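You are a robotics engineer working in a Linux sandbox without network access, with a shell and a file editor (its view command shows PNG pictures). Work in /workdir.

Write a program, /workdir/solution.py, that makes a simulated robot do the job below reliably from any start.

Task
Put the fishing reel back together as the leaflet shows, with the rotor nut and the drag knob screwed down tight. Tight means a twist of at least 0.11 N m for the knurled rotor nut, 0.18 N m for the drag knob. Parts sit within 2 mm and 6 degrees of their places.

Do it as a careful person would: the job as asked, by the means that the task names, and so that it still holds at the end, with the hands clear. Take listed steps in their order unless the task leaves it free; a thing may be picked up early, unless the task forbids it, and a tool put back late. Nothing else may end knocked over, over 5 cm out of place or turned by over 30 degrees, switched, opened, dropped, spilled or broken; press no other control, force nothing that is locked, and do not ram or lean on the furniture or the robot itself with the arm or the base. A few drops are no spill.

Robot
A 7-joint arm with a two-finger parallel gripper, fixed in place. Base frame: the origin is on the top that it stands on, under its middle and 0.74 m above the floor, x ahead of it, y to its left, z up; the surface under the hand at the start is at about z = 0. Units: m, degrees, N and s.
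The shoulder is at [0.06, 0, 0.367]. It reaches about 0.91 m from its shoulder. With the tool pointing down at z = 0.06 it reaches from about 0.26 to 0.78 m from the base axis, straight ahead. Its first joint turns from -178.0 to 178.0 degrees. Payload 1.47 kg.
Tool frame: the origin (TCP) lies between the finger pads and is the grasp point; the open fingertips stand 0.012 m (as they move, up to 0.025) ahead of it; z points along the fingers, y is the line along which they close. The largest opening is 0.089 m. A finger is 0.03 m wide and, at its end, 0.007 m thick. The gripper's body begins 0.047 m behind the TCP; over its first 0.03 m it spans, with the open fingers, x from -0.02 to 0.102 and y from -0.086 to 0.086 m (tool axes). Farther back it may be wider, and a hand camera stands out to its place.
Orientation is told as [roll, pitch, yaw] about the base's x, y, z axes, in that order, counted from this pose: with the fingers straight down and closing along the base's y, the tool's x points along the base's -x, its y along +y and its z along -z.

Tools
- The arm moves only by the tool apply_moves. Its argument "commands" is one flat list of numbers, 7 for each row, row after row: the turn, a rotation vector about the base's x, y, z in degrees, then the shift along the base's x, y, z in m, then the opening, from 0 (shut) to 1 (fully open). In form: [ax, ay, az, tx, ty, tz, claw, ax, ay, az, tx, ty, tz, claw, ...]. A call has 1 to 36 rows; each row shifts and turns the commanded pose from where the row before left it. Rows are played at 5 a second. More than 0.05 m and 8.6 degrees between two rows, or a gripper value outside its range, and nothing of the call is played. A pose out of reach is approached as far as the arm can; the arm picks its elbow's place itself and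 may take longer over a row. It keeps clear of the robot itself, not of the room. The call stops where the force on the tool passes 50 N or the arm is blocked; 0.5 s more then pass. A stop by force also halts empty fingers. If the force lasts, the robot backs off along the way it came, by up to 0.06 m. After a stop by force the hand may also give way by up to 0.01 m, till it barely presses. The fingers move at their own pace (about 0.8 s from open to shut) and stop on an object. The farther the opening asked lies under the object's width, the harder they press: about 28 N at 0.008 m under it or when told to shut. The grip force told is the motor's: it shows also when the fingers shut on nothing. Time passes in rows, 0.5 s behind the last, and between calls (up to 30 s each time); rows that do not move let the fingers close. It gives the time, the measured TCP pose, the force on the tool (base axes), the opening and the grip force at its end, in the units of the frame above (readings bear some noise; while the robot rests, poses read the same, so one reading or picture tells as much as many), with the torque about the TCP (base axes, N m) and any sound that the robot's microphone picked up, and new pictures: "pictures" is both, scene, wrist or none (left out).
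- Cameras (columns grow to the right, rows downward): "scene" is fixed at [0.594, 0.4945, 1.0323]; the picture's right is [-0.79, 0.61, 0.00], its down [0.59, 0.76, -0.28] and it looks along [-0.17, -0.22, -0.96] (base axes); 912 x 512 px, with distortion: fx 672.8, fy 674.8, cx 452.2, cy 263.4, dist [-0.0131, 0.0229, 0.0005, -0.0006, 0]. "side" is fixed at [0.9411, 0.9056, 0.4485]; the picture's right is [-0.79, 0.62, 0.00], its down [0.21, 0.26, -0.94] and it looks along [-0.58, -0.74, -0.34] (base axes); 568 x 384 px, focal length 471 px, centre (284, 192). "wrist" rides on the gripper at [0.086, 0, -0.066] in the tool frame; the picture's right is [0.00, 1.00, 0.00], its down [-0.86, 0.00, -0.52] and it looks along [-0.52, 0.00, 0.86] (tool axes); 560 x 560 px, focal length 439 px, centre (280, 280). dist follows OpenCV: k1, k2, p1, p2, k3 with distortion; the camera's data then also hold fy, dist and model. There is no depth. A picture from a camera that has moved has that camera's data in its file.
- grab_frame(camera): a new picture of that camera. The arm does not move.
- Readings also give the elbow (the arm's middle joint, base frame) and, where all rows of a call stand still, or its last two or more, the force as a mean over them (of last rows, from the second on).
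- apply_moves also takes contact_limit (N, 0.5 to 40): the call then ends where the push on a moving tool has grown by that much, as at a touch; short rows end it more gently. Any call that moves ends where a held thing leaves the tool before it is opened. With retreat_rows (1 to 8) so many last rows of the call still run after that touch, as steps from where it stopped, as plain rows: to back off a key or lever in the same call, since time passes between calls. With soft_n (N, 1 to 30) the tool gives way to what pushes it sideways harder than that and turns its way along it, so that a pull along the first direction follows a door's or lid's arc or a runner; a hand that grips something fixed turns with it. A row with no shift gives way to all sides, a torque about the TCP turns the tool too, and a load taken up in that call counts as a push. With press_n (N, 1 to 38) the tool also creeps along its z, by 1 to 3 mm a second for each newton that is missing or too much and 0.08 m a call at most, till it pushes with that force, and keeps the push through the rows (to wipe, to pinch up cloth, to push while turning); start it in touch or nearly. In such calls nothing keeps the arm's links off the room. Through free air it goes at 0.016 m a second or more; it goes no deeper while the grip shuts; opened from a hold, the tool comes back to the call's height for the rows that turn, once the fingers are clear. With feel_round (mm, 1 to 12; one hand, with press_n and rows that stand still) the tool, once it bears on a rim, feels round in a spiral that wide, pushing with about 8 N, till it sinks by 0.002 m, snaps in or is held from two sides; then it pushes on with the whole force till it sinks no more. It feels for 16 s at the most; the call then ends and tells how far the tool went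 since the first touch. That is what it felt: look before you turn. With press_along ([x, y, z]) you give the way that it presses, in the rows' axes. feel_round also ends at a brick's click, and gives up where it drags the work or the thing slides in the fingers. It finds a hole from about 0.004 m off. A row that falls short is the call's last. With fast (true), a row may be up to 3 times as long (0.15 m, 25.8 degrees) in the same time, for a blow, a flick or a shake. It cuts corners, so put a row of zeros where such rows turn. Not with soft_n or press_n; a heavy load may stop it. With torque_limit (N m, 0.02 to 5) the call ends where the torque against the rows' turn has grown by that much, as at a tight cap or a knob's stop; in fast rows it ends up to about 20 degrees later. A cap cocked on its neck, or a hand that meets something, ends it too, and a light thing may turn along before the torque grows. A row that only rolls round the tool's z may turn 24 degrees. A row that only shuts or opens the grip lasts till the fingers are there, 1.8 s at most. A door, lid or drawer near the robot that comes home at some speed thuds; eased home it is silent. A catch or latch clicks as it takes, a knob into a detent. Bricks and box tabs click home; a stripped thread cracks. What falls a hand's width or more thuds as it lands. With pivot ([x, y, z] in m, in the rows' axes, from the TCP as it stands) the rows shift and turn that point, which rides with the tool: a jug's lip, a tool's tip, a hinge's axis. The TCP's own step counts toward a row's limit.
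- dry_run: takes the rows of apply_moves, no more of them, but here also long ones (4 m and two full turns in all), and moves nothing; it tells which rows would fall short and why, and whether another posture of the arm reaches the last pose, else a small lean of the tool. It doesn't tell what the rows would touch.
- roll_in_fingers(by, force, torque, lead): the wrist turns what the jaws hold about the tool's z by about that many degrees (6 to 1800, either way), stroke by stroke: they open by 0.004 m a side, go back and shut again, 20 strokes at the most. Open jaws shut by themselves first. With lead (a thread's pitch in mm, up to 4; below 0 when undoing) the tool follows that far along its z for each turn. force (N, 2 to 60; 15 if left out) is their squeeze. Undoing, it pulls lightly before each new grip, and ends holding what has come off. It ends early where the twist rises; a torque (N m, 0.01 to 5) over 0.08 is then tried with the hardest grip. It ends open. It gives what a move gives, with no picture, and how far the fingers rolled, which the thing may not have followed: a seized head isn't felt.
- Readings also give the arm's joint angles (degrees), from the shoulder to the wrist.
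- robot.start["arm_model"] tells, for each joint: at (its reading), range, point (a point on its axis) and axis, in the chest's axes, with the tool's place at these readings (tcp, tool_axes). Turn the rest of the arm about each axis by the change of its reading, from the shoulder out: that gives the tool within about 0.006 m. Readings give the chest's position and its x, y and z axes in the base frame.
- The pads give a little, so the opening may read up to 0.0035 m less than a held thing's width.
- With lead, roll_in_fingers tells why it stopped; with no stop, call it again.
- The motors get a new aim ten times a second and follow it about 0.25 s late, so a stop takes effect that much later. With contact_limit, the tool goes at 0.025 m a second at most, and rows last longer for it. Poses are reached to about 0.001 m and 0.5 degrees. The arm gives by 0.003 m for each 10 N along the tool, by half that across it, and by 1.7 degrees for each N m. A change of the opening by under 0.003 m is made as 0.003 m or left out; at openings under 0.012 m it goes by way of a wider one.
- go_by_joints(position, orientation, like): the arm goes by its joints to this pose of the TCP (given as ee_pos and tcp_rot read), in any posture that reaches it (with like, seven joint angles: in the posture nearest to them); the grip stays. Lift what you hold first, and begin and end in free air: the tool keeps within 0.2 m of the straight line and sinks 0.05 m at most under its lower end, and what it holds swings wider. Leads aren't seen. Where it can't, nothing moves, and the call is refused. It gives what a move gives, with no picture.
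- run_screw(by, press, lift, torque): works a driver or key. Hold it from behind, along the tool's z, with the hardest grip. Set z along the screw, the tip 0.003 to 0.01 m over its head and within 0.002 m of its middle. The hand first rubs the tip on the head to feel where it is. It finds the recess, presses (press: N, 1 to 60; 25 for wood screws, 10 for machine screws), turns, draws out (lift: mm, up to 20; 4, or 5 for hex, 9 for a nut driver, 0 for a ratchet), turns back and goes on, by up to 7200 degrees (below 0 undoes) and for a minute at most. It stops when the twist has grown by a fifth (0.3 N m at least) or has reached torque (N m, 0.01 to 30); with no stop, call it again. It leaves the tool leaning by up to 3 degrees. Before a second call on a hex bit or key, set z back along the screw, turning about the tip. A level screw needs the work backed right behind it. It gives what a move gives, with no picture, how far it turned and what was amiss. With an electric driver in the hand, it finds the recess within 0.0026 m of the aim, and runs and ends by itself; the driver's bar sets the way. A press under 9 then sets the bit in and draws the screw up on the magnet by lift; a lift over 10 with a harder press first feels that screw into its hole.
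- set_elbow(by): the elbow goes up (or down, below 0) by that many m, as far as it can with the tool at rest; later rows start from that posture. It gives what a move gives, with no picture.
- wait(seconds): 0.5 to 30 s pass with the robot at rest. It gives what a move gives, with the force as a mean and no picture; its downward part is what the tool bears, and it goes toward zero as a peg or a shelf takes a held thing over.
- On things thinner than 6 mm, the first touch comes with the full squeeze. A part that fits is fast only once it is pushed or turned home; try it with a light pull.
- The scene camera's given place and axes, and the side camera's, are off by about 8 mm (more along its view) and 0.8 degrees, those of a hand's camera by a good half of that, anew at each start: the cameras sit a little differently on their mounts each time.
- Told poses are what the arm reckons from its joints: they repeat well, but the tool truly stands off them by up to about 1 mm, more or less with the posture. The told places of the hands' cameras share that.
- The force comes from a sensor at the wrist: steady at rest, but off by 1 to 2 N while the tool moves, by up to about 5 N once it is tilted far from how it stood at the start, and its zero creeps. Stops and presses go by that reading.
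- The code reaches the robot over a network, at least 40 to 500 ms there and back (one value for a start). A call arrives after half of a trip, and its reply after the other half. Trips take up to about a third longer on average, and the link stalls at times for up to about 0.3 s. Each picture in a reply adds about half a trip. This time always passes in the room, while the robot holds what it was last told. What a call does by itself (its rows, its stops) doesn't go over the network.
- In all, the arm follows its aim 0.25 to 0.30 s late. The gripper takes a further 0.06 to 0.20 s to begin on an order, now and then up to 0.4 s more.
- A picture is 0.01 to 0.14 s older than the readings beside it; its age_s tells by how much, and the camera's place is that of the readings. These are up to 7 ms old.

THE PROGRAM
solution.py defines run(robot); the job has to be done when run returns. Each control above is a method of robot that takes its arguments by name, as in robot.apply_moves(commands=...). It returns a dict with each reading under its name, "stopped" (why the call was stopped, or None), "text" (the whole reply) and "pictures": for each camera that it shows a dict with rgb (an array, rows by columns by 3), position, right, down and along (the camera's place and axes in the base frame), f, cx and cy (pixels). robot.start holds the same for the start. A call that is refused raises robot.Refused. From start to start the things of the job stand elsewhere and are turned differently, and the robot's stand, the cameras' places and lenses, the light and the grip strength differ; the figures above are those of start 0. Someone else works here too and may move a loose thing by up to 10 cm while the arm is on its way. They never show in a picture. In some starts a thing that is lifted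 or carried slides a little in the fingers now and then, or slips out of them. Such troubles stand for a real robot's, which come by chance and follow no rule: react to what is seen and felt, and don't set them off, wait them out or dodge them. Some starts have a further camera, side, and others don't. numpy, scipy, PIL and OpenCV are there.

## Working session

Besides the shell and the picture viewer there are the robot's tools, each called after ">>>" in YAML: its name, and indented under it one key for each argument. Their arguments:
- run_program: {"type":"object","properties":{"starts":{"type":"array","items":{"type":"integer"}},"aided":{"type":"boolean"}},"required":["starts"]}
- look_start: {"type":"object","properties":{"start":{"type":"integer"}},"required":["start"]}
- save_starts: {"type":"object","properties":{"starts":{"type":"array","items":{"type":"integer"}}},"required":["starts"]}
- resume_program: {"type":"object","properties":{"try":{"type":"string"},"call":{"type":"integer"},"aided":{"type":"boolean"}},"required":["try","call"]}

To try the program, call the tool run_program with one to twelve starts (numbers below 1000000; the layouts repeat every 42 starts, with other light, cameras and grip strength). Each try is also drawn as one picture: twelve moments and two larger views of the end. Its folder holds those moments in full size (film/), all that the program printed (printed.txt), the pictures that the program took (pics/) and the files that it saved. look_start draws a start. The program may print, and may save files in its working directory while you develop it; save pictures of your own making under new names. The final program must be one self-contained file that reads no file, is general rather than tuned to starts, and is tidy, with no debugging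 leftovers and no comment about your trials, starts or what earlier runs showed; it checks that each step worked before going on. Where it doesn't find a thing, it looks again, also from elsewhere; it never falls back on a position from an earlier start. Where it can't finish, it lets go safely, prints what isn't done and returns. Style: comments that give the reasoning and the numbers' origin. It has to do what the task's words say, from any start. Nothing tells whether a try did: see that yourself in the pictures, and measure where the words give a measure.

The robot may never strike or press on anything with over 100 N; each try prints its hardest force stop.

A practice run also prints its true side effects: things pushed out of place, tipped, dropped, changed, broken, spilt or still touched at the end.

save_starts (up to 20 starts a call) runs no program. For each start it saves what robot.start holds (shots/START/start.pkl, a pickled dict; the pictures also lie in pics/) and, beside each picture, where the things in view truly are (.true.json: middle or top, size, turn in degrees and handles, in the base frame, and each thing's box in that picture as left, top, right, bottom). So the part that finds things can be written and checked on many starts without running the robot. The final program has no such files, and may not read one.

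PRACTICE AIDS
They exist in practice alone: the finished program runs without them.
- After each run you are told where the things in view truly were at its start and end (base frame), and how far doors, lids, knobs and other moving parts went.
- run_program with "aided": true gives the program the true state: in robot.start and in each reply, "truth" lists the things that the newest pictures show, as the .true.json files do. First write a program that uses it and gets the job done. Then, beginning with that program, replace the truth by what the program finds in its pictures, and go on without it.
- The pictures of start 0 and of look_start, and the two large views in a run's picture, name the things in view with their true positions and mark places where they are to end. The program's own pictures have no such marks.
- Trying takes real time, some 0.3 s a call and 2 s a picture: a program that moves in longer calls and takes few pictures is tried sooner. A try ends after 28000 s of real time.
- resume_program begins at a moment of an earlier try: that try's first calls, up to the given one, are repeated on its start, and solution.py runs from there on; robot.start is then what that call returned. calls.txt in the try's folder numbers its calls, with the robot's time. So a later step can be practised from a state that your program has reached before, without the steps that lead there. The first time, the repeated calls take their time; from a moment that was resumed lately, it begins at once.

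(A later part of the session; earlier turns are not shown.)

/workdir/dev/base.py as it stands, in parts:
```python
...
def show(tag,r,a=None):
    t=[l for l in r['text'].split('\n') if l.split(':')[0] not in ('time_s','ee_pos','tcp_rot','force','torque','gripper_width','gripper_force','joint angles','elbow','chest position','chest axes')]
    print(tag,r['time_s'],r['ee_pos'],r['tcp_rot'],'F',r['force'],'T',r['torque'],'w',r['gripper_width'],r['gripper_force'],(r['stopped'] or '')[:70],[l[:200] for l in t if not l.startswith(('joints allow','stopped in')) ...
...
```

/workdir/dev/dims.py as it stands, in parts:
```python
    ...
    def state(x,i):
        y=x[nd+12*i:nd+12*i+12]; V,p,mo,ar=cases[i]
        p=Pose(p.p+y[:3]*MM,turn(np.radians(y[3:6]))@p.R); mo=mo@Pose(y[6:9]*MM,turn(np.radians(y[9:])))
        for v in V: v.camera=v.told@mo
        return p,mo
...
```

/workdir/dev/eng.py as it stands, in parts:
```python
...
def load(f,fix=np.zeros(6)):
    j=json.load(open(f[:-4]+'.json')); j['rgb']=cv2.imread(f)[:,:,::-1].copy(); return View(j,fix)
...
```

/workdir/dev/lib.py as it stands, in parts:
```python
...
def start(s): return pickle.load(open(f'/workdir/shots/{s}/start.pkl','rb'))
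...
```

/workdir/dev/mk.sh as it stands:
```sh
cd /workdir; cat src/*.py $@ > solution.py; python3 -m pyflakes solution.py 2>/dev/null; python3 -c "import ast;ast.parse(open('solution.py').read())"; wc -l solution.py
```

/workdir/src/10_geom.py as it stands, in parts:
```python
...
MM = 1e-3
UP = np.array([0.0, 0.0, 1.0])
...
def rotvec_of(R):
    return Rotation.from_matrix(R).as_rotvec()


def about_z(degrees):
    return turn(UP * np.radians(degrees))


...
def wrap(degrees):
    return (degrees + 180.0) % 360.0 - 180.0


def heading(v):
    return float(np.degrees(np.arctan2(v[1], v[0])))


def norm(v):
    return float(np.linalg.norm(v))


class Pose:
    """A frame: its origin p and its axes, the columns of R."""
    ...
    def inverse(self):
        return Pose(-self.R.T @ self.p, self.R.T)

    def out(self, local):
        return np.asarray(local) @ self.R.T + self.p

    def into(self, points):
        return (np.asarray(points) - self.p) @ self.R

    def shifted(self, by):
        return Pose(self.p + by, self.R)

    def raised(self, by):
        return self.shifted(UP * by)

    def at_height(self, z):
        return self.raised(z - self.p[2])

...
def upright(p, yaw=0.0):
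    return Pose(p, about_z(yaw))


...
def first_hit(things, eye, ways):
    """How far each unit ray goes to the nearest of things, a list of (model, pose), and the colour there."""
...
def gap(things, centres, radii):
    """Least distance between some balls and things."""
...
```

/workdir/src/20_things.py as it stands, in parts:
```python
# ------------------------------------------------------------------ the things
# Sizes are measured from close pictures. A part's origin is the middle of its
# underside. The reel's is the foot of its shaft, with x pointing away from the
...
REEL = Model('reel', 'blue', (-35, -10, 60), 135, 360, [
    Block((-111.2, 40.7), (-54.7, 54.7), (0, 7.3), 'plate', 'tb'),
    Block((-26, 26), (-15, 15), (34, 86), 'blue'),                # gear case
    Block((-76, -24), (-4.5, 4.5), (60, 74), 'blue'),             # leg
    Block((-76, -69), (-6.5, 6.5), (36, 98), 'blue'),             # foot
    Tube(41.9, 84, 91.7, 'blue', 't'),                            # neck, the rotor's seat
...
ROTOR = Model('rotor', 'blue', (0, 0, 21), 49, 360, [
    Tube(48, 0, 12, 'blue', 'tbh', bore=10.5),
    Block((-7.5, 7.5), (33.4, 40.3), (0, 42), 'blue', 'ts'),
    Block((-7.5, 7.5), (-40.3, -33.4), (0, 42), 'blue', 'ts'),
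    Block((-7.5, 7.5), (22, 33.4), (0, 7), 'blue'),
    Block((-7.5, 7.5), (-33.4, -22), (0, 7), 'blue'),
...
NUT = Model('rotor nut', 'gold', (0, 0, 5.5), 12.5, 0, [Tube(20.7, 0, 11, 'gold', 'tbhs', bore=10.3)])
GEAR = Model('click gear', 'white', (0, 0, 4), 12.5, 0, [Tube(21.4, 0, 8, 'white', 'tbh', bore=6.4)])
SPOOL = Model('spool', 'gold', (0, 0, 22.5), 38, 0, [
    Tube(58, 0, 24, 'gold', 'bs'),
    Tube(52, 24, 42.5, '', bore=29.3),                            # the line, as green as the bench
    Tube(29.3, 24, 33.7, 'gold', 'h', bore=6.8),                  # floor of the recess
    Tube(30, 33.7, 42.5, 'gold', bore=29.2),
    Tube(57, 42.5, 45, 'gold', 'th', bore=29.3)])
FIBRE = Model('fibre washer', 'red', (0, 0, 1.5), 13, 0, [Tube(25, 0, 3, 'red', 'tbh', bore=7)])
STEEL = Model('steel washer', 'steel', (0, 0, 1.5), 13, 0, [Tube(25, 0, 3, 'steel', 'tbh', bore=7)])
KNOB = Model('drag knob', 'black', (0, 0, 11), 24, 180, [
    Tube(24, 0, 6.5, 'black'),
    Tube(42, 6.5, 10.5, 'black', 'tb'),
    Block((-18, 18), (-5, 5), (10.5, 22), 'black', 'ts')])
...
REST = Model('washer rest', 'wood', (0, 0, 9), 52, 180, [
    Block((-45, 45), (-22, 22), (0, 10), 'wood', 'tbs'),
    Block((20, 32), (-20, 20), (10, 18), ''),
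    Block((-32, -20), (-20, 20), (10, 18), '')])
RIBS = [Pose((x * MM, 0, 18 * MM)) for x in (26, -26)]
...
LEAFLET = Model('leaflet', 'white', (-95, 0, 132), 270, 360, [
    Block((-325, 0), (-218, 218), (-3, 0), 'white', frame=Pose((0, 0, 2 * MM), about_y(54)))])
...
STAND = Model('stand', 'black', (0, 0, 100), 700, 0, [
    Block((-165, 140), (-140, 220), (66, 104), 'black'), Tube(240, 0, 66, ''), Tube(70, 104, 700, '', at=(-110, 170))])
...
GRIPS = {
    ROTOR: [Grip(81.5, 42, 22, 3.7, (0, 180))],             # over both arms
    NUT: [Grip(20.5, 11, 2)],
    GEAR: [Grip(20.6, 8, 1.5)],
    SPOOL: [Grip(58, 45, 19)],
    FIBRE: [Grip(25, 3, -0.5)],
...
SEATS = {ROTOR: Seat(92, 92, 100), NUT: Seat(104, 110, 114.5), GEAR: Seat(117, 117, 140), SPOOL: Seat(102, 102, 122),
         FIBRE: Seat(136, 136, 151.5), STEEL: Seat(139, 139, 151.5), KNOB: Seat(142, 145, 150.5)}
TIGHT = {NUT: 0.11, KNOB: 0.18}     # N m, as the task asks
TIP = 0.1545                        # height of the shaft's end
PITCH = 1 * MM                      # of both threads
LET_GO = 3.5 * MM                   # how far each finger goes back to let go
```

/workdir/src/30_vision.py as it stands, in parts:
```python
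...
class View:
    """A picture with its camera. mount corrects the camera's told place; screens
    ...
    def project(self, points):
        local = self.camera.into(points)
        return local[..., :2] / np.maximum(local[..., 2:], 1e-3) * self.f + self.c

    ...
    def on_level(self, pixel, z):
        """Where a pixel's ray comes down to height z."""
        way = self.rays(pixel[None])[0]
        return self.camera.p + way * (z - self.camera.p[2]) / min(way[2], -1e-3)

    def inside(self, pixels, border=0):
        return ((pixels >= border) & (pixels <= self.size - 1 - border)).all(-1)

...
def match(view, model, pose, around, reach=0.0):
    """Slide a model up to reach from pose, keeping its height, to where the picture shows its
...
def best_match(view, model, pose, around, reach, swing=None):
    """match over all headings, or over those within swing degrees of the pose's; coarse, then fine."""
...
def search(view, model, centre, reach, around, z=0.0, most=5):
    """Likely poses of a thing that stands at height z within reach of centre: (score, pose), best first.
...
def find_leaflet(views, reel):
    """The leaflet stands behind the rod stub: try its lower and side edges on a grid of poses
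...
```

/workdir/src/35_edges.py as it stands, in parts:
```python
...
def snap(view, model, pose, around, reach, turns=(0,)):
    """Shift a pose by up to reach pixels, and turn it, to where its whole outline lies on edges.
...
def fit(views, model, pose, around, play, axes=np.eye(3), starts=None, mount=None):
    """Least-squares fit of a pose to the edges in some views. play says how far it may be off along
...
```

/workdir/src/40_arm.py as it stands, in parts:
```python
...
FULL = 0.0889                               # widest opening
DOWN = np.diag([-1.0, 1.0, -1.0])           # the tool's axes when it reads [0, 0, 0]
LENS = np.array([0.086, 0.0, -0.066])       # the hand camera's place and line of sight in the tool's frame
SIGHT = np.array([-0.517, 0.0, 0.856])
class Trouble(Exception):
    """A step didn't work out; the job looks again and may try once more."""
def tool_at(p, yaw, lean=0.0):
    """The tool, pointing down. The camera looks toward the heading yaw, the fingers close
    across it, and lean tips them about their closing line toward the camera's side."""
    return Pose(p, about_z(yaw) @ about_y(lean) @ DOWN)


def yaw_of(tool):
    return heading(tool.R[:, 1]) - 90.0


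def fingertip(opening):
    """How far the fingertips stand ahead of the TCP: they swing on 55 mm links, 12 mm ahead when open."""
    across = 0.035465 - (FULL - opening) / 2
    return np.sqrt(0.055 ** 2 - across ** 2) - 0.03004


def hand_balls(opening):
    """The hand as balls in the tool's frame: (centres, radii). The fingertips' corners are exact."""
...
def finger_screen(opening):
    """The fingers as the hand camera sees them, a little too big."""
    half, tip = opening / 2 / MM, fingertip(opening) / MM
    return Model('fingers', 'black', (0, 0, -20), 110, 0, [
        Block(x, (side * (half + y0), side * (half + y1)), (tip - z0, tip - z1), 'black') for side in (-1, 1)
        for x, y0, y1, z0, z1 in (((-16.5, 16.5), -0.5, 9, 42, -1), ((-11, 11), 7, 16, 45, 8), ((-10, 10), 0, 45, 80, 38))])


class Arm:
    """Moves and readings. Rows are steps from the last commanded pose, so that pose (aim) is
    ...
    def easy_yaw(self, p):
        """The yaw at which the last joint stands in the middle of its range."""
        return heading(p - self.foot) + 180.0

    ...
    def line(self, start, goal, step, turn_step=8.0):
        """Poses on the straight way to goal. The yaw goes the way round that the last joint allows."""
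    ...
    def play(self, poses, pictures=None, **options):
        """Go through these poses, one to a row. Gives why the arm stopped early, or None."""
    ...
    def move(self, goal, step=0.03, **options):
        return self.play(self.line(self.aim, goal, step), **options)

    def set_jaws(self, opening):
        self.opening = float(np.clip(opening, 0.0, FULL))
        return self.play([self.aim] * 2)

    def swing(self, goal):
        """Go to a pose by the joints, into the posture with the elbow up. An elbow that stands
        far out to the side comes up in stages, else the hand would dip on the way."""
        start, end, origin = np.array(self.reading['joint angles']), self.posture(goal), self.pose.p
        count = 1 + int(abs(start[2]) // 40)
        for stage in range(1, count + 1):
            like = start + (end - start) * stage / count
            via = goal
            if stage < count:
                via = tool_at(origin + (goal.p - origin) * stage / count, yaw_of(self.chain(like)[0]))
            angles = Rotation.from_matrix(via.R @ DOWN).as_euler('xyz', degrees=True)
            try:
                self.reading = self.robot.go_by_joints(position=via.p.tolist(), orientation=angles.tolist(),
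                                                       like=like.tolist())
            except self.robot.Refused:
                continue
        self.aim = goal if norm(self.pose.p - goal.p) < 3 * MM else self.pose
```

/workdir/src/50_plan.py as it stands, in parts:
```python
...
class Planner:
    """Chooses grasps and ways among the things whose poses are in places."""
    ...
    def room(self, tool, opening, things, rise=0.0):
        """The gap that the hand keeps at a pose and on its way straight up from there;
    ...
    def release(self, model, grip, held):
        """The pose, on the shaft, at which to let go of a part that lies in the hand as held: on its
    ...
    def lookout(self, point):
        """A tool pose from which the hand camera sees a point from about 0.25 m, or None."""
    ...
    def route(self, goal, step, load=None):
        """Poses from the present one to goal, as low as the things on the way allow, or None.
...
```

```bash
cd /workdir && cat > src/60_job.py <<'EOF'


# ------------------------------------------------------------------ keeping track of the things

class Scout:
    """Looks at the bench and keeps places, the poses of the things on it, up to date."""

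    def __init__(self, arm):
        self.arm, self.mount = arm, Pose()
        self.places = {STAND: Pose()}
        self.loose = [REST, FIBRE, STEEL, SPOOL, ROTOR, KNOB, GEAR, NUT]    # those that may be anywhere
        self.plan = Planner(arm, self.places)

    def look(self):
        arm = self.arm
        arm.play([arm.aim], pictures='wrist')
        view = View(arm.reading['pictures']['wrist'], self.mount, [(finger_screen(arm.width), arm.pose)])
        dev_view(self, view)  #DEV
        return view

    def go(self, goal, load=None):
        """Move through free air."""
        path = self.plan.route(goal, 0.02 if load else 0.035, load)
        if path is None:
            raise Trouble('no free way for the hand')
        stopped = self.arm.play(path)
        if stopped:
            raise Trouble(stopped)

    def survey(self):
        """Find the reel, true the hand camera up on it, and note what else those pictures show."""
        arm = self.arm
        scene = View(arm.robot.start['pictures']['scene'])
        ahead = heading(scene.on_level(scene.c, 0) - arm.foot)
        for side in (0, -35, 35, -70, 70):
            # Leaning by 30 degrees, the camera looks straight down on 0.6 m of the bench.
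            arm.swing(tool_at(arm.foot + about_z(ahead + side) @ (0.45, 0, 0.4), ahead + side + 180, 30))
            wide = self.look()
            score, reel = (search(wide, REEL, wide.on_level(wide.c, 0), 0.35, [], most=8) or [(0.0, None)])[0]
            dev('reel', score, reel)  #DEV
            if score > 0.7:
                break
        else:
            raise Trouble('the reel is not to be seen')
        views = self.calibrate(reel)
        wide.camera = wide.told @ self.mount
        self.places[LEAFLET] = find_leaflet([wide] + views[:3], self.places[REEL])
        self.notice(views[:3] + [wide])

    def calibrate(self, reel):
        """The camera's told place is some 5 mm and half a degree off. Six pictures of the reel, from
        all round and from two distances, give that error and the shaft's place to about 0.2 mm."""
        arm, views, starts = self.arm, [], []
        for near, twist in ((0, 0), (0, -120), (0, 120), (1, 100), (1, 0), (1, -100)):
            tool = tool_at(reel.p + UP * (TIP + 0.025), arm.easy_yaw(reel.p) + twist)
            if not near:
                tool = tool.shifted(reel.out((-0.02, 0, 0.07)) - tool.out(LENS + 0.28 * SIGHT))
            arm.move(tool, 0.04)
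            views.append(self.look())
            pose = best_match(views[-1], REEL, reel, [], 0.015, swing=8)[1]
            pose = snap(views[-1], REEL, pose, [], 7, np.arange(-4, 4.1))[1]
            starts.append(fit(views[-1:], REEL, pose, [], (5, 5, 4, 0.5, 0.5, 3))[0])
            reel = upright(np.mean([start.p for start in starts], 0) * (1, 1, 0), starts[0].yaw)
        reel, share, self.mount = fit(views, REEL, reel, [], (10, 10, 0.5, 0, 0, 5), starts=starts, mount=self.mount)
        dev('calibrated', reel, share, self.mount)  #DEV
        if share < 0.6:
            raise Trouble('the reel does not look as expected')
        self.places[REEL] = reel
        return views

    def measure(self, view, model, pose, reach):
        """A thing's pose near a guess, by its colours and then by its edges: (merit, pose).
        The merit is the mean of the colours' score and the share of edges that are met."""
        around = self.plan.around(model)
        pose = best_match(view, model, pose, around, reach, swing=min(model.period / 2, 12))[1]
        pose = snap(view, model, pose, around, 6, np.arange(-6, 7, 2) if model.period else (0,))[1]
        pose, share, _ = fit([view], model, pose, around, (4, 4, 0, 0, 0, 4 * bool(model.period)))
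        score = match(view, model, pose, around)[0]
        dev('   measure', model.name, score, share, pose, norm(pose.p - view.camera.p))  #DEV
        return (score + share) / 2, pose

    def shows(self, view, model, pose):
        """Whether a thing at this pose would be well in the picture."""
        middle = pose.out(model.middle)
        points = middle + 0.6 * model.radius * np.array([(0, 0, 0), (1, 0, 0), (-1, 0, 0), (0, 1, 0), (0, -1, 0)])
        far = np.linalg.norm(points - view.camera.p, axis=1)
        hidden = first_hit(self.plan.around(model, FIBRE, STEEL) + view.screens, view.camera.p,
                           (points - view.camera.p) / far[:, None])[0] < far - model.radius
        return view.inside(view.project(points), 8).all() and hidden.sum() <= 1

    def possible(self, model, pose):
        """A loose thing lies neither inside another one nor under or behind the leaflet."""
        under = self.places[LEAFLET].into(pose.p)
        return (gap(self.plan.around(model), pose.out(model.middle)[None], np.array([0.5 * model.radius])) > 0
                and not (under[0] < 0 and abs(under[1]) < 0.21))

    def guesses(self, view, model):
        """Where a picture may show a missing thing, best first."""
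        if model in (FIBRE, STEEL) and REST in self.places:
            return [pose for pose in (self.places[REST] @ rib for rib in RIBS) if self.shows(view, model, pose)]
        centre = view.on_level(view.c, 0)
        found = search(view, model, centre, min(0.7, 0.9 * norm(centre - view.camera.p)), self.plan.around(), most=4)
        return [pose for score, pose in found if score > 0.45 and self.possible(model, pose)][:2]

    def notice(self, views):
        """Measure the loose things that these pictures should show, forget those that have gone, and
        look for all that are missing."""
        for model in self.loose:
            pose = self.places.get(model)
            found = [self.measure(view, model, pose, 0.012) for view in views
                     if pose is not None and self.shows(view, model, pose)]
            if pose is not None and not found:
                continue
            if max([merit for merit, _ in found], default=0) < SURE:
                self.places.pop(model, None)
                found = [self.measure(view, model, guess, 0.005) for view in views for guess in self.guesses(view, model)]
            merit, pose = max(found, key=lambda m: m[0], default=(0.0, None))
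            if merit >= SURE:
                self.places[model] = pose
            dev('notice', model.name, merit, pose)  #DEV

    def hunt(self, model):
        """Look for a missing thing: where the scene camera suggests it, then all round the reel."""
        arm, reel = self.arm, self.places[REEL]
        scene = View(arm.robot.grab_frame(camera='scene')['pictures']['scene'])
        hints = [pose.p for thing in ((REST, model) if model in (FIBRE, STEEL) else (model,))
                 for pose in self.guesses(scene, thing)]
        ring = [reel.out(about_z(by) @ (0.25, 0, 0)) for by in (0, 45, 90, -45, -90)] + [reel.out((0, 0.1, 0)), reel.out((0, -0.1, 0))]
        for point in hints + ring:
            tool = self.plan.lookout(point)
            dev('hunt', model.name, point, tool)  #DEV
            if tool is not None:
                self.go(tool)
                self.notice([self.look()])
            if model in self.places:
                return
        raise Trouble(f'the {model.name} is not to be seen')

    def height_on_shaft(self, view, part):
        """Where on the shaft a picture shows a part: (merit, pose)."""
        reel, around = self.places[REEL], self.plan.around(part)
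        yaw = self.places[part].yaw
        scores = []
        for z in np.arange(SEATS[part].home - 4 * MM, TIP + 2 * MM, MM):
            pose = upright(reel.p + UP * z, yaw)
            scores.append((snap(view, part, pose, around, 2)[0], z))
        pose = snap(view, part, upright(reel.p + UP * max(scores)[1], yaw), around, 2, np.arange(-10, 11, 2) if part.period else (0,))[1]
        pose, share, _ = fit([view], part, upright(reel.p + UP * pose.p[2], pose.yaw), around, (0.3, 0.3, 2, 0, 0, 4 * bool(part.period)))
        score = match(view, part, pose, around)[0]
        dev('on shaft', part.name, max(scores), score, share, pose)  #DEV
        return (score + share) / 2, pose


SURE = 0.55


# ------------------------------------------------------------------ the job

class Job:
    def __init__(self, robot):
        self.arm = Arm(robot)
        self.scout = Scout(self.arm)
        self.places, self.plan = self.scout.places, self.scout.plan

    def approach(self, part):
        """Bring the hand over a grasp, looking and planning anew until the picture agrees with the plan."""
        arm, scout = self.arm, self.scout
        for _ in range(6):
            if part not in self.places:
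                scout.hunt(part)
            planned, grasp = self.places[part], self.plan.grasp(part)
            hover = grasp[1].raised(HOVER) if grasp else self.plan.lookout(planned.p)
            if hover is None:
                break
            arm.opening = grasp[2] if grasp else FULL
            scout.go(hover)
            scout.notice([scout.look()])
            if grasp and part in self.places:
                grip, tool, opening = grasp
                seen = self.places[part]
                tool = upright(seen.p, wrap(seen.yaw - planned.yaw) * bool(grip.yaws)) @ tool.shifted(-planned.p)
                if norm(tool.p - grasp[1].p) < 0.02 and self.plan.room(tool, opening, self.plan.around(part), 0.05) > MM:
                    return grip, tool
        raise Trouble(f'no way to take hold of the {part.name}')

    def pick(self, part):
        """Take a part from the bench. Gives the grip and the part's pose in the tool's frame."""
        arm = self.arm
        grip, tool = self.approach(part)
        pose = self.places[part]
        arm.move(tool.raised(0.055))
        stopped = arm.move(tool, 0.005, contact_limit=4)
        dev('down', part.name, stopped, arm.pose, tool, arm.reading['force'])  #DEV
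        if stopped and arm.pose.p[2] > tool.p[2] + 2.5 * MM:
            raise Trouble('the fingers met something on the way down')
        arm.set_jaws(grip.width - 0.012)
        dev('gripped', arm.width, arm.reading['gripper_force'], arm.reading['force'])  #DEV
        if abs(arm.width - grip.width) > 3 * MM:
            raise Trouble(f'the fingers missed the {part.name}')
        # The pads have pushed it to their middle, and flat faces square.
        held = arm.pose.inverse() @ (upright(pose.p, yaw_of(arm.pose) + 180 * round(wrap(pose.yaw - yaw_of(tool)) / 180)) if grip.yaws else pose)
        held.p[1] = 0.0
        stopped = arm.move(tool.raised(HOVER), 0.015)
        if stopped:
            raise Trouble(stopped)
        return grip, held

    def see_in_hand(self, part, held):
        """Measure how a part lies between the pads, which leave it free along and about them."""
        view, tool = self.scout.look(), self.arm.pose
        around = self.plan.around(part)
        score, pose = snap(view, part, tool @ held, around, 14)
        pose = tool.inverse() @ pose
        pose, share, _ = fit([view], part, tool @ pose, around, (3, 0.5, 1, 0.5, 4, 1), tool.R)
        seen = tool.inverse() @ pose
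        dev('in hand', part.name, score, share, held, '->', (seen.p - held.p), np.degrees(rotvec_of(seen.R @ held.R.T)))  #DEV
        return seen if share > 0.4 else held

    def put_on(self, part, grip, held):
        """Carry a part to the shaft, slide it down as far as the fingers can go with it, and let go."""
        arm, seat = self.arm, SEATS[part]
        goal = self.plan.release(part, grip, held)
        if goal is None:
            raise Trouble(f'the {part.name} lies badly in the hand')
        self.scout.go(goal.at_height(TIP + 0.035) @ held.inverse(), (part, held))
        for _ in range(4):
            stopped = arm.move(goal.at_height(TIP + 0.008) @ held.inverse(), 0.01)
            if stopped:
                raise Trouble(stopped)
            held = self.see_in_hand(part, held)
            goal = self.plan.release(part, grip, held) or goal
            arm.move(goal.at_height(TIP + 0.004) @ held.inverse())
            stopped = arm.move(goal.raised(-0.7 * MM) @ held.inverse(), 0.003, contact_limit=5)
            now = arm.pose @ held
            dev('slid', part.name, stopped, now, goal, arm.reading['force'], arm.width)  #DEV
            if now.p[2] < seat.engaged + 0.5 * MM:
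                break
        else:
            raise Trouble(f'the {part.name} does not go on the shaft')
        self.places[part] = goal.at_height(seat.landing)
        self.let_go(grip.width + 2 * LET_GO)

    def let_go(self, opening):
        """Open, and rise until the fingertips are over the shaft's end."""
        arm = self.arm
        arm.set_jaws(opening)
        centres = arm.aim.out(hand_balls(opening)[0])
        arm.move(arm.aim.raised(max(0.0, TIP + 0.022 - centres[:, 2].min())), 0.012)

    def screw_down(self, part):
        """Turn a threaded part clockwise, stroke by stroke, until it holds against the twist asked for."""
        arm, grip, seat, reel = self.arm, GRIPS[part][0], SEATS[part], self.places[REEL]
        wide = 0.028 if part is NUT else 0.047          # clear of the knob's bar however it stands
        over = fingertip(grip.width) + grip.depth
        easy, z = arm.easy_yaw(reel.p), self.places[part].p[2]
        twist = wrap(self.places[part].yaw - easy)

        def at(twist, z):
            return tool_at(reel.p + UP * (z + over), easy + twist)

        for stroke in range(14):
            twist = 150 if part is NUT else 150 - (150 - twist) % 180
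            arm.opening = wide
            if stroke == 0:
                arm.move(at(twist, z).at_height(arm.aim.p[2]))
                arm.move(at(twist, z), 0.005, contact_limit=4)
            else:
                arm.play(arm.line(arm.aim, at(twist, z), 0.01, 8))
            arm.set_jaws(grip.width - 0.012)
            dev('stroke', stroke, twist, z, arm.width, arm.reading['force'], arm.reading['torque'], np.round(arm.reading['joint angles']))  #DEV
            step = 8 if part is NUT else 3
            stopped = arm.play([at(twist - by, z - PITCH * by / 360) for by in np.arange(step, twist + 150, step)], torque_limit=0.1)
            now = arm.twist(arm.aim)
            z, twist = z - PITCH * (twist - now) / 360, now
            dev('  turned', stopped, twist, z, arm.width, arm.reading['force'], arm.reading['torque'])  #DEV
            while stopped and twist > -170:
                if arm.reading['torque'][2] > TIGHT[part] + 0.1:
                    break
                twist -= 2
                arm.play([at(twist, z)])
                dev('  creep', twist, arm.width, arm.reading['force'], arm.reading['torque'])  #DEV
            if stopped and arm.reading['torque'][2] > TIGHT[part] + 0.1:
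                self.places[part] = upright(reel.p + UP * z, easy + twist)
                return self.let_go(wide)
            arm.set_jaws(wide)
        raise Trouble(f'the {part.name} does not come tight')

    def fit_part(self, part):
        arm, scout = self.arm, self.scout
        self.put_on(part, *self.pick(part))
        merit, pose = scout.height_on_shaft(scout.look(), part)
        if merit < 0.4 or abs(pose.p[2] - SEATS[part].landing) > 2 * MM:
            dev('!!! NOT SEATED')  #DEV
        scout.loose.remove(part)
        if part in TIGHT:
            self.screw_down(part)
            scout.height_on_shaft(scout.look(), part)
        if abs(arm.reading['joint angles'][2]) > 15:
            arm.move(arm.aim.raised(0.06))
            arm.swing(arm.aim)

    def do(self):
        self.scout.survey()
        for part in SEATS:
            dev('=====', part.name)  #DEV
            self.fit_part(part)
        self.arm.move(self.arm.aim.raised(0.08))


def run(robot):
    job = Job(robot)
    dev_begin(job)  #DEV
    try:
        job.do()
    except Trouble as trouble:
        print('Not done:', trouble)
    finally:  #DEV
        dev_end()  #DEV
EOF
cat > dev/hooks.py <<'EOF'


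import pickle, time, traceback
_D = dict(lines=[], views=[], job=None, t0=time.time())
def _f(x):
    if isinstance(x, Pose):
        t = f' tilt {x.tilt:.1f}' if 0.05 < x.tilt < 90 else (f' lean {180 - x.tilt:.1f}' if x.tilt >= 90 else '')
        return '<%.1f %.1f %.1f y%.1f%s>' % (*(x.p * 1000), yaw_of(x) if x.tilt >= 90 else x.yaw, t)
    if isinstance(x, (float, np.floating)): return f'{x:.4g}'
    if isinstance(x, (np.ndarray, list, tuple)): return '[' + ' '.join(_f(y) for y in x) + ']'
    if isinstance(x, str): return x[:90]
    return str(x)
def dev(*a):
    _D['lines'].append('%6.1f ' % _D['job'].arm.reading['time_s'] + ' '.join(_f(x) for x in a))
def dev_begin(job): _D['job'] = job
def dev_view(scout, view):
    arm = scout.arm; P = lambda p: (p.p, p.R)
    _D['views'].append(dict(told=P(view.told), mount=P(scout.mount), tool=P(arm.pose), width=arm.width, t=arm.reading['time_s'],
                            places={m.name: P(p) for m, p in scout.places.items()}, truth=arm.reading.get('truth')))
    dev('LOOK', len(_D['views']) - 1, arm.pose, np.round(arm.reading['joint angles']))
def dev_end():
    dev('END real', time.time() - _D['t0'], 'cpu', time.process_time())
    open('log.txt', 'w').write('\n'.join(_D['lines']) + '\n' + traceback.format_exc())
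    pickle.dump(_D['views'], open('views.pkl', 'wb'))
EOF
sh dev/mk.sh dev/hooks.py
```

```text
1251 solution.py
```

>>> run_program:
  starts: [0]

```text
start 0: the program ran to its end; ended at 381 s after 148 calls; force stops 0; side effects: none; picture: runs/016_start0/film.png
truly, at the start (base frame, m): reel rotor middle [0.507, 0.344, 0.021], turned 81.0 degrees; click gear middle [0.675, 0.376, 0.004], turned 101.0 degrees; reel spool middle [0.138, 0.258, 0.023], turned -60.0 degrees; fiber drag washer middle [0.642, 0.132, 0.02], turned -156.0 degrees; steel drag washer middle [0.69, 0.153, 0.02], turned -156.0 degrees; knurled rotor nut middle [0.57, 0.108, 0.006], turned -123.0 degrees; drag knob middle [0.37, 0.201, 0.011], turned 40.0 degrees; leaflet middle [0.627, -0.05, 0.133], turned -175.0 degrees
truly, at the end (base frame, m): reel rotor middle [0.486, 0.192, 0.113], turned -171.0 degrees; click gear middle [0.487, 0.184, 0.121], turned 100.0 degrees; reel spool middle [0.487, 0.184, 0.124], turned -111.0 degrees; fiber drag washer middle [0.488, 0.184, 0.136], turned -86.0 degrees; steel drag washer middle [0.536, 0.18, 0.01], turned -76.0 degrees; knurled rotor nut middle [0.487, 0.184, 0.11], turned -115.0 degrees; drag knob middle [0.37, 0.201, 0.011], turned 40.0 degrees; washer rest middle [0.666, 0.142, 0.009], turned -156.0 degrees; leaflet middle [0.627, -0.05, 0.133], turned -175.0 degrees
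Not done: stopped in row 11: the held thing left the tool; the commanded pose is now the measured one
```

```bash
cd /workdir && cut -c1-200 runs/016_start0/log.txt | grep -v creep | head -230
```

```text
   5.5 LOOK 0 <423.2 266.2 399.9 y-143.7 lean 29.7> [36 -26 0 141 0 35 -0]
   5.5 reel 0.8882 <492.1 191.6 0.0 y97.0>
   9.7 LOOK 1 <548.1 195.3 243.3 y-155.9 lean 0.1> [28 16 -6 111 2 53 -4]
  14.9 LOOK 2 <487.5 111.0 243.6 y83.5 lean 0.2> [31 1 -16 131 0 48 111]
  22.9 LOOK 3 <446.2 199.0 243.2 y-36.9 lean 0.0> [33 -0 -6 132 0 48 -116]
  25.5 LOOK 4 <487.4 184.0 179.5 y-56.6 lean 0.1> [38 12 -15 129 5 39 -104]
  30.1 LOOK 5 <485.8 184.8 179.4 y-156.4 lean 0.1> [47 13 -24 129 8 40 -6]
  34.7 LOOK 6 <486.8 185.7 179.6 y-256.6 lean 0.2> [64 16 -41 128 16 41 88]
  34.7 calibrated <487.3 183.7 -0.0 y98.8> 0.9625 <1.7 3.1 2.6 y0.5 tilt 0.3>
  34.7    measure washer rest 0.6568 0.625 <650.6 134.6 -0.0 y25.1> 0.3224
  34.7    measure washer rest 0.8358 0.9655 <665.7 141.4 -0.0 y24.2> 0.3784
  34.7    measure washer rest 0.8979 0.9802 <665.3 141.6 -0.0 y23.4> 0.4319
  34.7    measure washer rest 0.8885 0.9612 <665.8 142.0 -0.0 y23.4> 0.5584
  34.7 notice washer rest 0.9391 <665.3 141.6 -0.0 y23.4>
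  34.7    measure fibre washer 0.9598 0.9677 <642.2 130.9 18.0 y23.4> 0.3058
  34.7    measure fibre washer 0.8949 0.9684 <641.7 130.6 18.0 y23.4> 0.3487
  34.7    measure fibre washer 0.2131 0.9579 <689.0 151.9 18.0 y23.4> 0.4331
  34.7    measure fibre washer 0.8467 0.9684 <641.6 131.0 18.0 y23.4> 0.4065
  34.7    measure fibre washer 0.195 0.9574 <689.5 152.2 18.0 y23.4> 0.5495
  34.7    measure fibre washer 0.9009 0.9474 <641.9 131.2 18.0 y23.4> 0.5367
  34.7 notice fibre washer 0.9638 <642.2 130.9 18.0 y23.4>
  34.7    measure steel washer 0.1631 0.3978 <642.5 140.4 18.0 y23.4> 0.303
  34.7    measure steel washer 0.211 0.4651 <636.9 138.6 18.0 y23.4> 0.3489
  34.7    measure steel washer 0.7544 0.9579 <689.0 151.9 18.0 y23.4> 0.4331
  34.7    measure steel washer 0 0.9787 <641.6 131.0 18.0 y23.4> 0.4065
  34.7    measure steel washer 0.8159 0.9468 <689.5 152.2 18.0 y23.4> 0.5495
  34.7    measure steel washer 0 0.9474 <641.9 131.2 18.0 y23.4> 0.5367
  34.7 notice steel washer 0.8813 <689.5 152.2 18.0 y23.4>
  34.7    measure spool 0.8103 0.9837 <138.0 259.7 -0.0 y0.0> 0.5901
  34.7 notice spool 0.897 <138.0 259.7 -0.0 y0.0>
  34.7    measure rotor 0.82 0.9444 <499.7 345.1 -0.0 y-11.3> 0.352
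  34.7    measure rotor 0.448 0.1989 <98.5 139.7 -0.0 y-156.5> 0.6148
  34.7    measure rotor 0.5112 0.9693 <499.6 344.4 -0.0 y-9.1> 0.4407
  34.7    measure rotor 0.5112 0.9693 <499.6 344.4 -0.0 y-9.1> 0.4407
  34.7    measure rotor 0.8852 0.8966 <499.5 345.0 -0.0 y-10.0> 0.3429
  34.7    measure rotor 0.9497 0.9742 <499.5 345.2 0.0 y-8.6> 0.5016
  34.7 notice rotor 0.962 <499.5 345.2 0.0 y-8.6>
  34.7    measure drag knob 0.8177 0.8889 <370.6 201.7 -0.0 y40.5> 0.3991
  34.7    measure drag knob 0.6533 0.8254 <370.2 201.2 -0.0 y11.4> 0.3679
  34.7    measure drag knob 0.9046 0.8487 <369.9 201.6 -0.0 y-108.2> 0.3116
  34.7    measure drag knob 0.9048 0.896 <370.1 202.1 -0.0 y-126.4> 0.511
  34.7 notice drag knob 0.9004 <370.1 202.1 -0.0 y-126.4>
  34.7    measure click gear 0.8024 0.988 <674.9 374.3 -0.0 y0.0> 0.5029
  34.7    measure click gear 0.4988 0.2222 <352.1 414.0 0.0 y0.0> 0.5077
  34.7    measure click gear 0.9138 0.9634 <675.3 375.5 -0.0 y0.0> 0.5498
  34.7    measure click gear 0.604 0.2208 <668.7 463.5 0.0 y0.0> 0.568
  34.7 notice click gear 0.9386 <675.3 375.5 -0.0 y0.0>
  34.7    measure rotor nut 0.8132 1 <569.9 107.3 -0.0 y-0.0> 0.3346
  34.7    measure rotor nut 0.8366 0.98 <569.5 107.2 -0.0 y0.0> 0.3309
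  34.7    measure rotor nut 0.8732 0.9802 <569.3 107.5 -0.0 y0.0> 0.3871
  34.7    measure rotor nut 0.8422 0.9901 <569.6 107.6 -0.0 y0.0> 0.5403
  34.7 notice rotor nut 0.9267 <569.3 107.5 -0.0 y0.0>
  34.7 ===== rotor
  49.9 LOOK 7 <499.4 345.2 147.1 y-188.4 lean 0.0> [55 32 -19 107 14 44 37]
  49.9    measure rotor 0.926 0.8964 <499.3 344.8 0.0 y-9.2> 0.2268
  49.9 notice rotor 0.9112 <499.3 344.8 0.0 y-9.2>
  54.5 down rotor None <499.1 345.2 36.6 y-189.3 lean 0.1> <499.3 344.8 36.9 y-189.2 lean 0.0> [-0.2 0.3 0.1]
  56.1 gripped 0.0823 28.2 [-0.2 0 0.6]
  65.4 LOOK 8 <487.2 183.1 199.6 y-81.2 lean 0.2> [35 10 -12 128 3 42 -77]
  65.4 in hand rotor 0.7749 0.8197 <0.2 0.0 36.9 y-180.0 lean 0.1> -> [-0.0004489 4.433e-05 0.0005425] [-0.1156 -0.4221 -0.04872]
  71.8 slid rotor None <487.5 183.4 91.8 y98.8 tilt 0.1> <487.3 183.7 92.0 y98.8> [-0.1 0.1 0.4] 0.0823
  76.1 LOOK 9 <487.2 184.0 189.2 y-81.2 lean 0.4> [38 11 -15 128 5 41 -79]
  76.1 on shaft rotor [0.8509 0.092] 0.9071 0.8786 <487.5 183.6 91.7 y98.6>
  76.1 ===== rotor nut
  81.8 LOOK 10 <576.7 109.1 136.5 y-165.0 lean 0.2> [35 30 -24 114 18 40 -16]
  81.8    measure fibre washer 0.9625 1 <642.1 131.2 18.0 y23.4> 0.1834
  81.8 notice fibre washer 0.9812 <642.1 131.2 18.0 y23.4>
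  81.8    measure rotor nut 0.8226 0.9901 <569.7 107.7 -0.0 y0.0> 0.2197
  81.8 notice rotor nut 0.9063 <569.7 107.7 -0.0 y0.0>
  86.2 down rotor nut None <578.1 109.5 26.8 y-165.0 lean 0.2> <577.4 109.8 26.9 y-165.0 lean 0.0> [-0.3 0.3 0.3]
  87.7 gripped 0.0207 27.8 [-0.3 0.5 0.6]
  95.0 LOOK 11 <495.5 187.3 189.5 y-156.3 lean 0.0> [46 13 -24 126 8 42 -6]
  95.0 in hand rotor nut 0.9581 0.9306 <-8.6 0.0 27.0 y-165.0 lean 0.1> -> [0.000608 0.0002529 -9.853e-05] [0.06182 0.7016 -0.004454]
 100.3 slid rotor nut None <487.6 183.8 110.5 y8.7 tilt 0.3> <487.3 183.7 110.0 y8.8> [-0.3 0.8 2.6] 0.0207
 104.7 LOOK 12 <494.8 187.3 201.3 y-156.3 lean 0.6> [48 12 -25 125 8 44 -6]
 104.7 on shaft rotor nut [0.9604 0.11] 0.7338 0.9891 <487.1 184.0 110.1 y8.8>
 114.5 stroke 0 150 0.11 0.0195 [-0.3 0.4 0.2] [-0.05 -0.05 0] [33 18 -10 130 6 33 -154]
 123.4   turned None -146 0.1092 0.0195 [-0.9 0.1 0.2] [-0.04 -0.06 0.02]
 135.2 stroke 1 150 0.1092 0.0207 [-0.2 -0.1 0.1] [0.02 -0.03 0.01] [33 18 -10 130 5 33 -154]
 144.0   turned None -146 0.1084 0.0207 [-0.6 0.1 0.1] [-0.03 0 0.02]
 156.3 stroke 2 150 0.1084 0.0199 [-0.2 -0.2 0] [-0.04 -0.03 -0.01] [32 18 -8 130 5 32 -154]
 165.6   turned None -146 0.1075 0.0195 [-0.7 -0.2 0] [0.03 -0.02 0.01]
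 177.6 stroke 3 150 0.1075 0.0207 [0 -0.4 -0.2] [-0.06 0.02 0.02] [32 18 -8 130 5 32 -154]
 186.5   turned None -146 0.1067 0.0207 [-0.7 0.1 0.3] [-0.09 -0.06 0.03]
 198.2 stroke 4 150 0.1067 0.0203 [-0.3 0.6 0] [-0.09 -0.05 0.01] [32 18 -9 130 5 32 -154]
 207.7   turned None -146 0.1059 0.0195 [1.7 2.4 0.1] [0.02 0 0.02]
 219.6 stroke 5 150 0.1059 0.0207 [0 1 -0.2] [-0.1 -0.01 0.02] [31 18 -7 130 4 32 -153]
 228.4   turned None -146 0.1051 0.0207 [-0.7 0.5 0.1] [-0.14 -0.05 0.03]
 240.4 stroke 6 150 0.1051 0.0203 [-0.1 0.9 -0.3] [-0.03 -0.03 -0.01] [31 18 -7 130 4 32 -153]
 249.7   turned None -146 0.1042 0.0195 [-0.3 0.3 -0.1] [-0.06 -0.07 0.03]
 261.7 stroke 7 150 0.1042 0.0207 [-0.1 0.3 0.4] [-0.07 -0.04 0.01] [29 19 -6 130 4 32 -153]
 264.9   turned stopped in row 13: the torque grew by the amount asked; the commanded pose is now the meas 62.84 0.104 0.0203 [-0.5 0.3 0.1] [-0.07 -0.03 -0.04]
 273.9 LOOK 13 <487.3 182.9 201.7 y-104.0 lean 0.1> [50 10 -27 128 7 43 -58]
 273.9 on shaft rotor nut [0.9713 0.103] 0.7481 0.9767 <487.1 183.8 103.8 y-103.9>
 276.9 ===== click gear
 281.6 LOOK 14 <668.3 371.2 136.6 y-150.1 lean 0.3> [33 67 -4 44 4 69 0]
 281.6    measure click gear 0.9374 0.8025 <675.2 375.7 -0.0 y0.0> 0.2138
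 281.6 notice click gear 0.8699 <675.2 375.7 -0.0 y0.0>
 286.0 down click gear None <668.5 371.7 26.9 y-150.1 lean 0.1> <668.3 371.7 26.4 y-150.0 lean 0.0> [0 -0.2 0.2]
 287.5 gripped 0.0207 27.7 [-0.3 0.1 -0.2]
 296.4 LOOK 15 <479.7 180.3 189.0 y-156.3 lean 0.4> [30 10 -6 130 2 41 -2]
 296.4 in hand click gear 0.8 0.8235 <7.9 0.0 26.8 y-150.1 lean 0.1> -> [0.0004736 6.417e-05 -0.0003566] [0.0215 3.532 -0.0117]
 301.3 slid click gear None <487.5 184.1 117.0 y-6.2 tilt 0.3> <487.3 183.7 117.0 y-6.2> [0.3 0.4 1.2] 0.0207
 305.3 LOOK 16 <481.2 181.0 202.2 y-156.2 lean 3.6> [29 10 -6 126 2 48 -2]
 305.3 on shaft click gear [0.9567 0.115] 0.6131 0.8571 <487.3 183.8 116.1 y-6.2>
 305.3 ===== spool
 311.0 LOOK 17 <137.7 259.1 149.6 y-105.0 lean 0.1> [62 -17 14 169 8 28 -7]
 311.0    measure spool 0.8634 0.9465 <137.7 258.5 -0.0 y-0.0> 0.2294
 311.0 notice spool 0.905 <137.7 258.5 -0.0 y-0.0>
 315.5 down spool None <137.6 258.6 39.9 y-105.0 lean 0.1> <137.7 258.5 40.2 y-105.0 lean 0.0> [-0.1 0.5 -0.1]
 317.0 gripped 0.0581 27.9 [0 0.6 0.3]
 327.1 LOOK 18 <487.5 183.7 202.2 y-171.2 lean 0.2> [23 9 0 128 -0 43 15]
 327.1 in hand spool 0.8061 0.8611 <-0.1 0.0 40.1 y-105.0 lean 0.1> -> [-0.0004753 8.697e-05 0.0005562] [0.01464 0.2235 -0.0002469]
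 333.2 slid spool stopped in row 17: the force on the tool changed by as much as was asked; the commanded po <487.4 184.0 114.4 y-51.0 tilt 0.4> <487.3 183.7 111.0 y-51.2> [-0.7 -0.2 0.7] 0.0581
 337.2 LOOK 19 <487.8 183.7 196.1 y-156.0 lean 0.4> [21 10 2 128 -1 42 -0]
 337.2 on shaft spool [0.9313 0.101] 0.8142 0.8817 <487.3 183.6 100.9 y-51.2>
 337.2 ===== fibre washer
 343.4 LOOK 20 <641.8 131.1 152.0 y-231.4 lean 0.1> [22 37 -11 96 9 48 58]
 343.4    measure washer rest 0.6985 0.8182 <665.6 142.0 -0.0 y23.8> 0.2307
 343.4 notice washer rest 0.7583 <665.6 142.0 -0.0 y23.8>
 343.4    measure fibre washer 0.7674 0.9783 <642.1 131.3 18.0 y23.4> 0.2145
 343.4 notice fibre washer 0.8728 <642.1 131.3 18.0 y23.4>
 343.4    measure steel washer 0.3442 0.9462 <689.7 152.3 18.0 y23.4> 0.2162
 343.4 notice steel washer 0.6452 <689.7 152.3 18.0 y23.4>
 347.8 down fibre washer None <642.3 131.4 41.6 y-231.4 lean 0.1> <642.1 131.3 42.3 y-231.6 lean 0.0> [-0.3 0.5 0]
 349.4 gripped 0.0242 26.9 [-0.2 0.3 0.1]
 357.7 LOOK 21 <487.1 183.6 185.9 y-156.0 lean 0.1> [21 11 3 128 -1 40 0]
 357.7 in hand fibre washer 0.908 0.974 <0.0 0.0 23.7 y-254.8 lean 0.1> -> [-0.0002241 -0.0001765 0.0002432] [0.02416 0.05803 0.0006809]
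 360.8 slid fibre washer None <487.4 183.6 148.2 y98.8 tilt 0.2> <487.3 183.7 149.5 y98.8> [-0.2 0.1 0] 0.0242
 364.4 LOOK 22 <486.8 183.3 200.9 y-156.0 lean 0.1> [20 10 3 128 -1 43 -0]
 364.4 on shaft fibre washer [0.885 0.135] 0.5054 0.8974 <487.3 183.9 134.3 y98.8>
 364.4 ===== steel washer
 369.6 LOOK 23 <689.4 152.3 151.8 y-231.4 lean 0.1> [21 46 -10 79 9 55 60]
 369.6    measure washer rest 0.8612 0.9519 <665.7 142.2 -0.0 y23.7> 0.2347
 369.6 notice washer rest 0.9066 <665.7 142.2 -0.0 y23.7>
 369.6    measure steel washer 0.6185 0.9457 <689.6 152.4 18.0 y23.4> 0.2143
 369.6 notice steel washer 0.7821 <689.6 152.4 18.0 y23.4>
 374.0 down steel washer None <690.0 152.8 42.1 y-231.4 lean 0.1> <689.6 152.4 42.3 y-231.6 lean 0.0> [-0.3 0.3 0.1]
 375.6 gripped 0.0242 28 [-0.2 0.2 0]
 381.2 END real 357.9 cpu 24.37
NoneType: None
```

View /workdir/runs/016_start0/film.png

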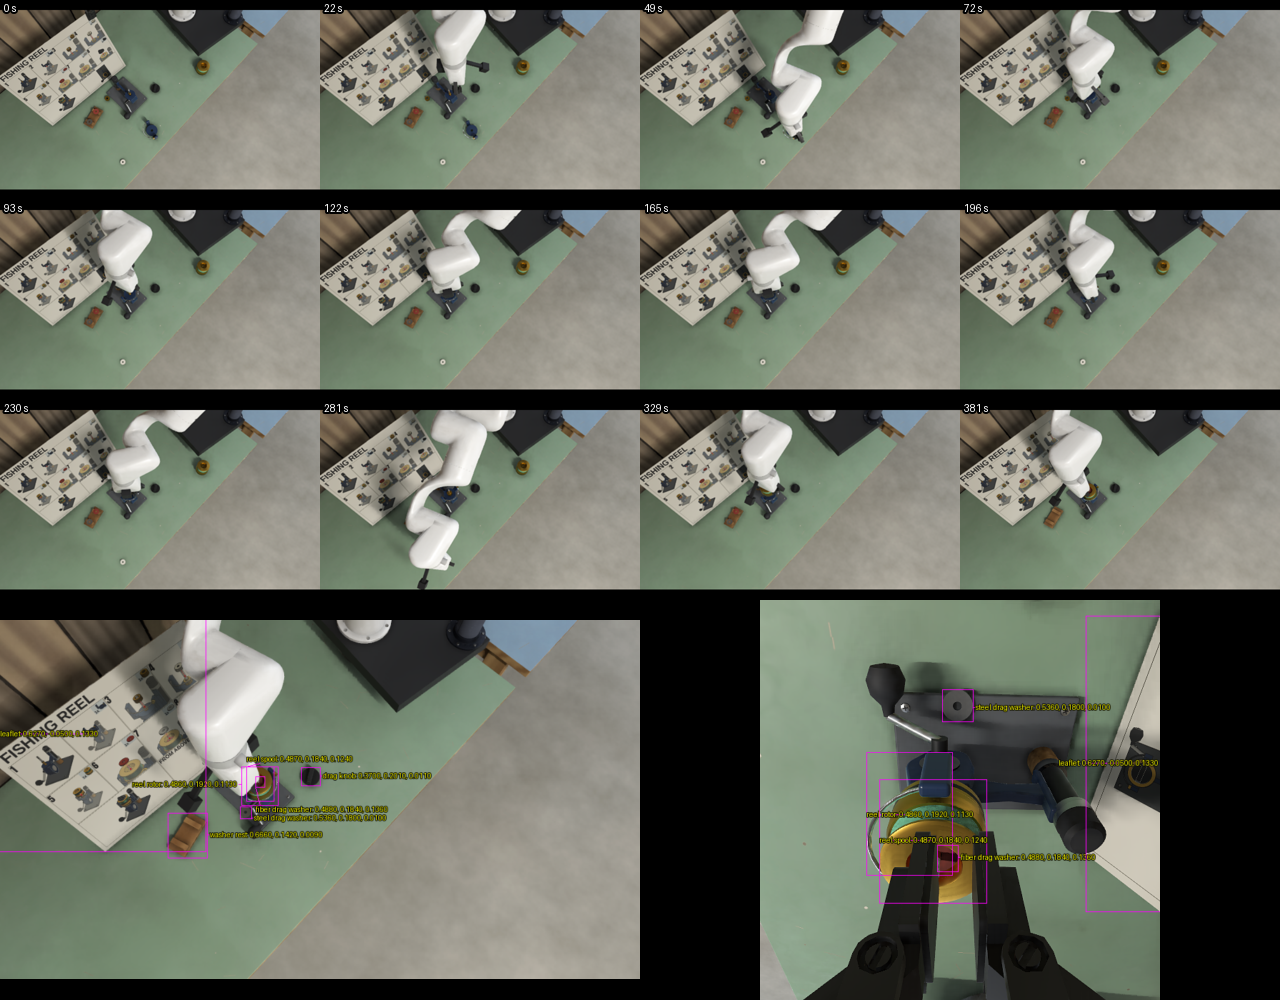

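```bash
cd /workdir && tail -12 runs/016_start0/calls.txt | cut -c1-700; ls runs/016_start0/film runs/016_start0/pics | head -60; grep -n creep runs/016_start0/log.txt | cut -c1-150
```

```text
137 359.2 s apply_moves
138 360.8 s apply_moves
139 362.1 s apply_moves
140 363.5 s apply_moves
141 364.4 s apply_moves
142 368.7 s apply_moves
143 369.6 s apply_moves
144 371.1 s apply_moves
145 374.0 s apply_moves
146 375.6 s apply_moves
147 377.9 s apply_moves
148 381.2 s apply_moves
runs/016_start0/film:
00_0s.png
01_22s.png
02_49s.png
03_72s.png
04_93s.png
05_122s.png
06_165s.png
07_196s.png
08_230s.png
09_281s.png
10_329s.png
11_381s.png

runs/016_start0/pics:
000_scene.json
000_scene.png
000_side.json
000_side.png
000_wrist.json
000_wrist.png
003_wrist.json
003_wrist.png
006_wrist.json
006_wrist.png
009_wrist.json
009_wrist.png
012_wrist.json
012_wrist.png
014_wrist.json
014_wrist.png
017_wrist.json
017_wrist.png
019_wrist.json
019_wrist.png
023_wrist.json
023_wrist.png
032_wrist.json
032_wrist.png
038_wrist.json
038_wrist.png
041_wrist.json
041_wrist.png
050_wrist.json
050_wrist.png
056_wrist.json
056_wrist.png
124_wrist.json
124_wrist.png
129_wrist.json
129_wrist.png
137_wrist.json
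137_wrist.png
142_wrist.json
142_wrist.png
144_wrist.json
144_wrist.png
152_wrist.json
152_wrist.png
158_wrist.json
93: 265.9   creep 60.84 0.0203 [-0.2 -0.1 0.1] [0.01 -0.02 0.19]
94: 266.8   creep 58.84 0.0203 [-0.3 0 -0.1] [-0.05 -0.06 0.21]
95: 267.7   creep 56.84 0.0203 [0.1 -0.3 0.1] [-0.03 -0.01 0.21]
96: 268.7   creep 54.84 0.0203 [0.2 0.2 0.4] [-0.11 0.03 0.21]
97: 269.6   creep 52.84 0.0203 [0.2 0.2 0.2] [-0.05 0.03 0.3]
```

```bash
cd /workdir && cat > dev/state.py <<'EOF'
# usage: state.py RUN TIME  -> prints code that restores the scout's knowledge at that time
import sys,pickle
V=pickle.load(open(f'/workdir/runs/{sys.argv[1]}/views.pkl','rb')); t=float(sys.argv[2])
v=([x for x in V if x['t']>=t] or V[-1:])[0]
P=lambda p:f'Pose({p[0].tolist()},{p[1].tolist()})'
print(f'''
def restore(robot):
    job=Job(robot); dev_begin(job); s=job.scout; s.mount={P(v['mount'])}
    M={{m.name:m for m in (STAND,REEL,LEAFLET,REST,*SEATS)}}
    s.places.update({{{', '.join(f'M[{k!r}]:{P(p)}' for k,p in v['places'].items())}}})
    s.loose[:]=[m for m in s.loose if m not in s.places or s.places[m].p[2]<0.08]
    a=job.arm; a.opening=a.width-0.012 if a.reading['gripper_force']>10 else a.width
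    return job
def run(robot):
    job=restore(robot)
    try: test(job,job.arm,job.scout,robot)
    except Trouble as t: dev('TROUBLE',str(t))
    finally: dev_end()
''')
EOF
python3 dev/state.py 016_start0 369 > /tmp/st.py
cat > /tmp/x.py <<'EOF'
def test(job,arm,scout,robot):
    held=Pose((0,0,0.0237),DOWN); reel=job.places[REEL]
    held=job.see_in_hand(STEEL,held)
    goal=tool_at(reel.p+UP*0.213,204)
    path=job.plan.route(goal,0.02,(STEEL,held)); dev(len(path),[p for p in path[::4]])
    for i in range(0,len(path),3):
        s=arm.play(path[i:i+3]); dev(s,arm.width,arm.reading['gripper_force'],arm.pose)
        job.see_in_hand(STEEL,held)
        if s: break
EOF
sh dev/mk.sh dev/hooks.py /tmp/st.py /tmp/x.py
```

```text
1274 solution.py
```

>>> resume_program:
  try: "016_start0"
  call: 147

```text
start 0: the program ran to its end; ended at 387 s after 7 calls; force stops 0; side effects: none; picture: runs/017_start0/film.png
truly, at the start (base frame, m): reel rotor middle [0.507, 0.344, 0.021], turned 81.0 degrees; click gear middle [0.675, 0.376, 0.004], turned 101.0 degrees; reel spool middle [0.138, 0.258, 0.023], turned -60.0 degrees; fiber drag washer middle [0.642, 0.132, 0.02], turned -156.0 degrees; steel drag washer middle [0.69, 0.153, 0.02], turned -156.0 degrees; knurled rotor nut middle [0.57, 0.108, 0.006], turned -123.0 degrees; drag knob middle [0.37, 0.201, 0.011], turned 40.0 degrees; leaflet middle [0.627, -0.05, 0.133], turned -175.0 degrees
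truly, at the end (base frame, m): reel rotor middle [0.486, 0.192, 0.113], turned -171.0 degrees; click gear middle [0.487, 0.184, 0.121], turned 100.0 degrees; reel spool middle [0.487, 0.184, 0.124], turned -111.0 degrees; fiber drag washer middle [0.488, 0.184, 0.136], turned -86.0 degrees; steel drag washer middle [0.548, 0.217, 0.012], turned 81.0 degrees; knurled rotor nut middle [0.487, 0.184, 0.11], turned -115.0 degrees; drag knob middle [0.37, 0.201, 0.011], turned 40.0 degrees; washer rest middle [0.666, 0.142, 0.009], turned -156.0 degrees; leaflet middle [0.627, -0.05, 0.133], turned -175.0 degrees
```

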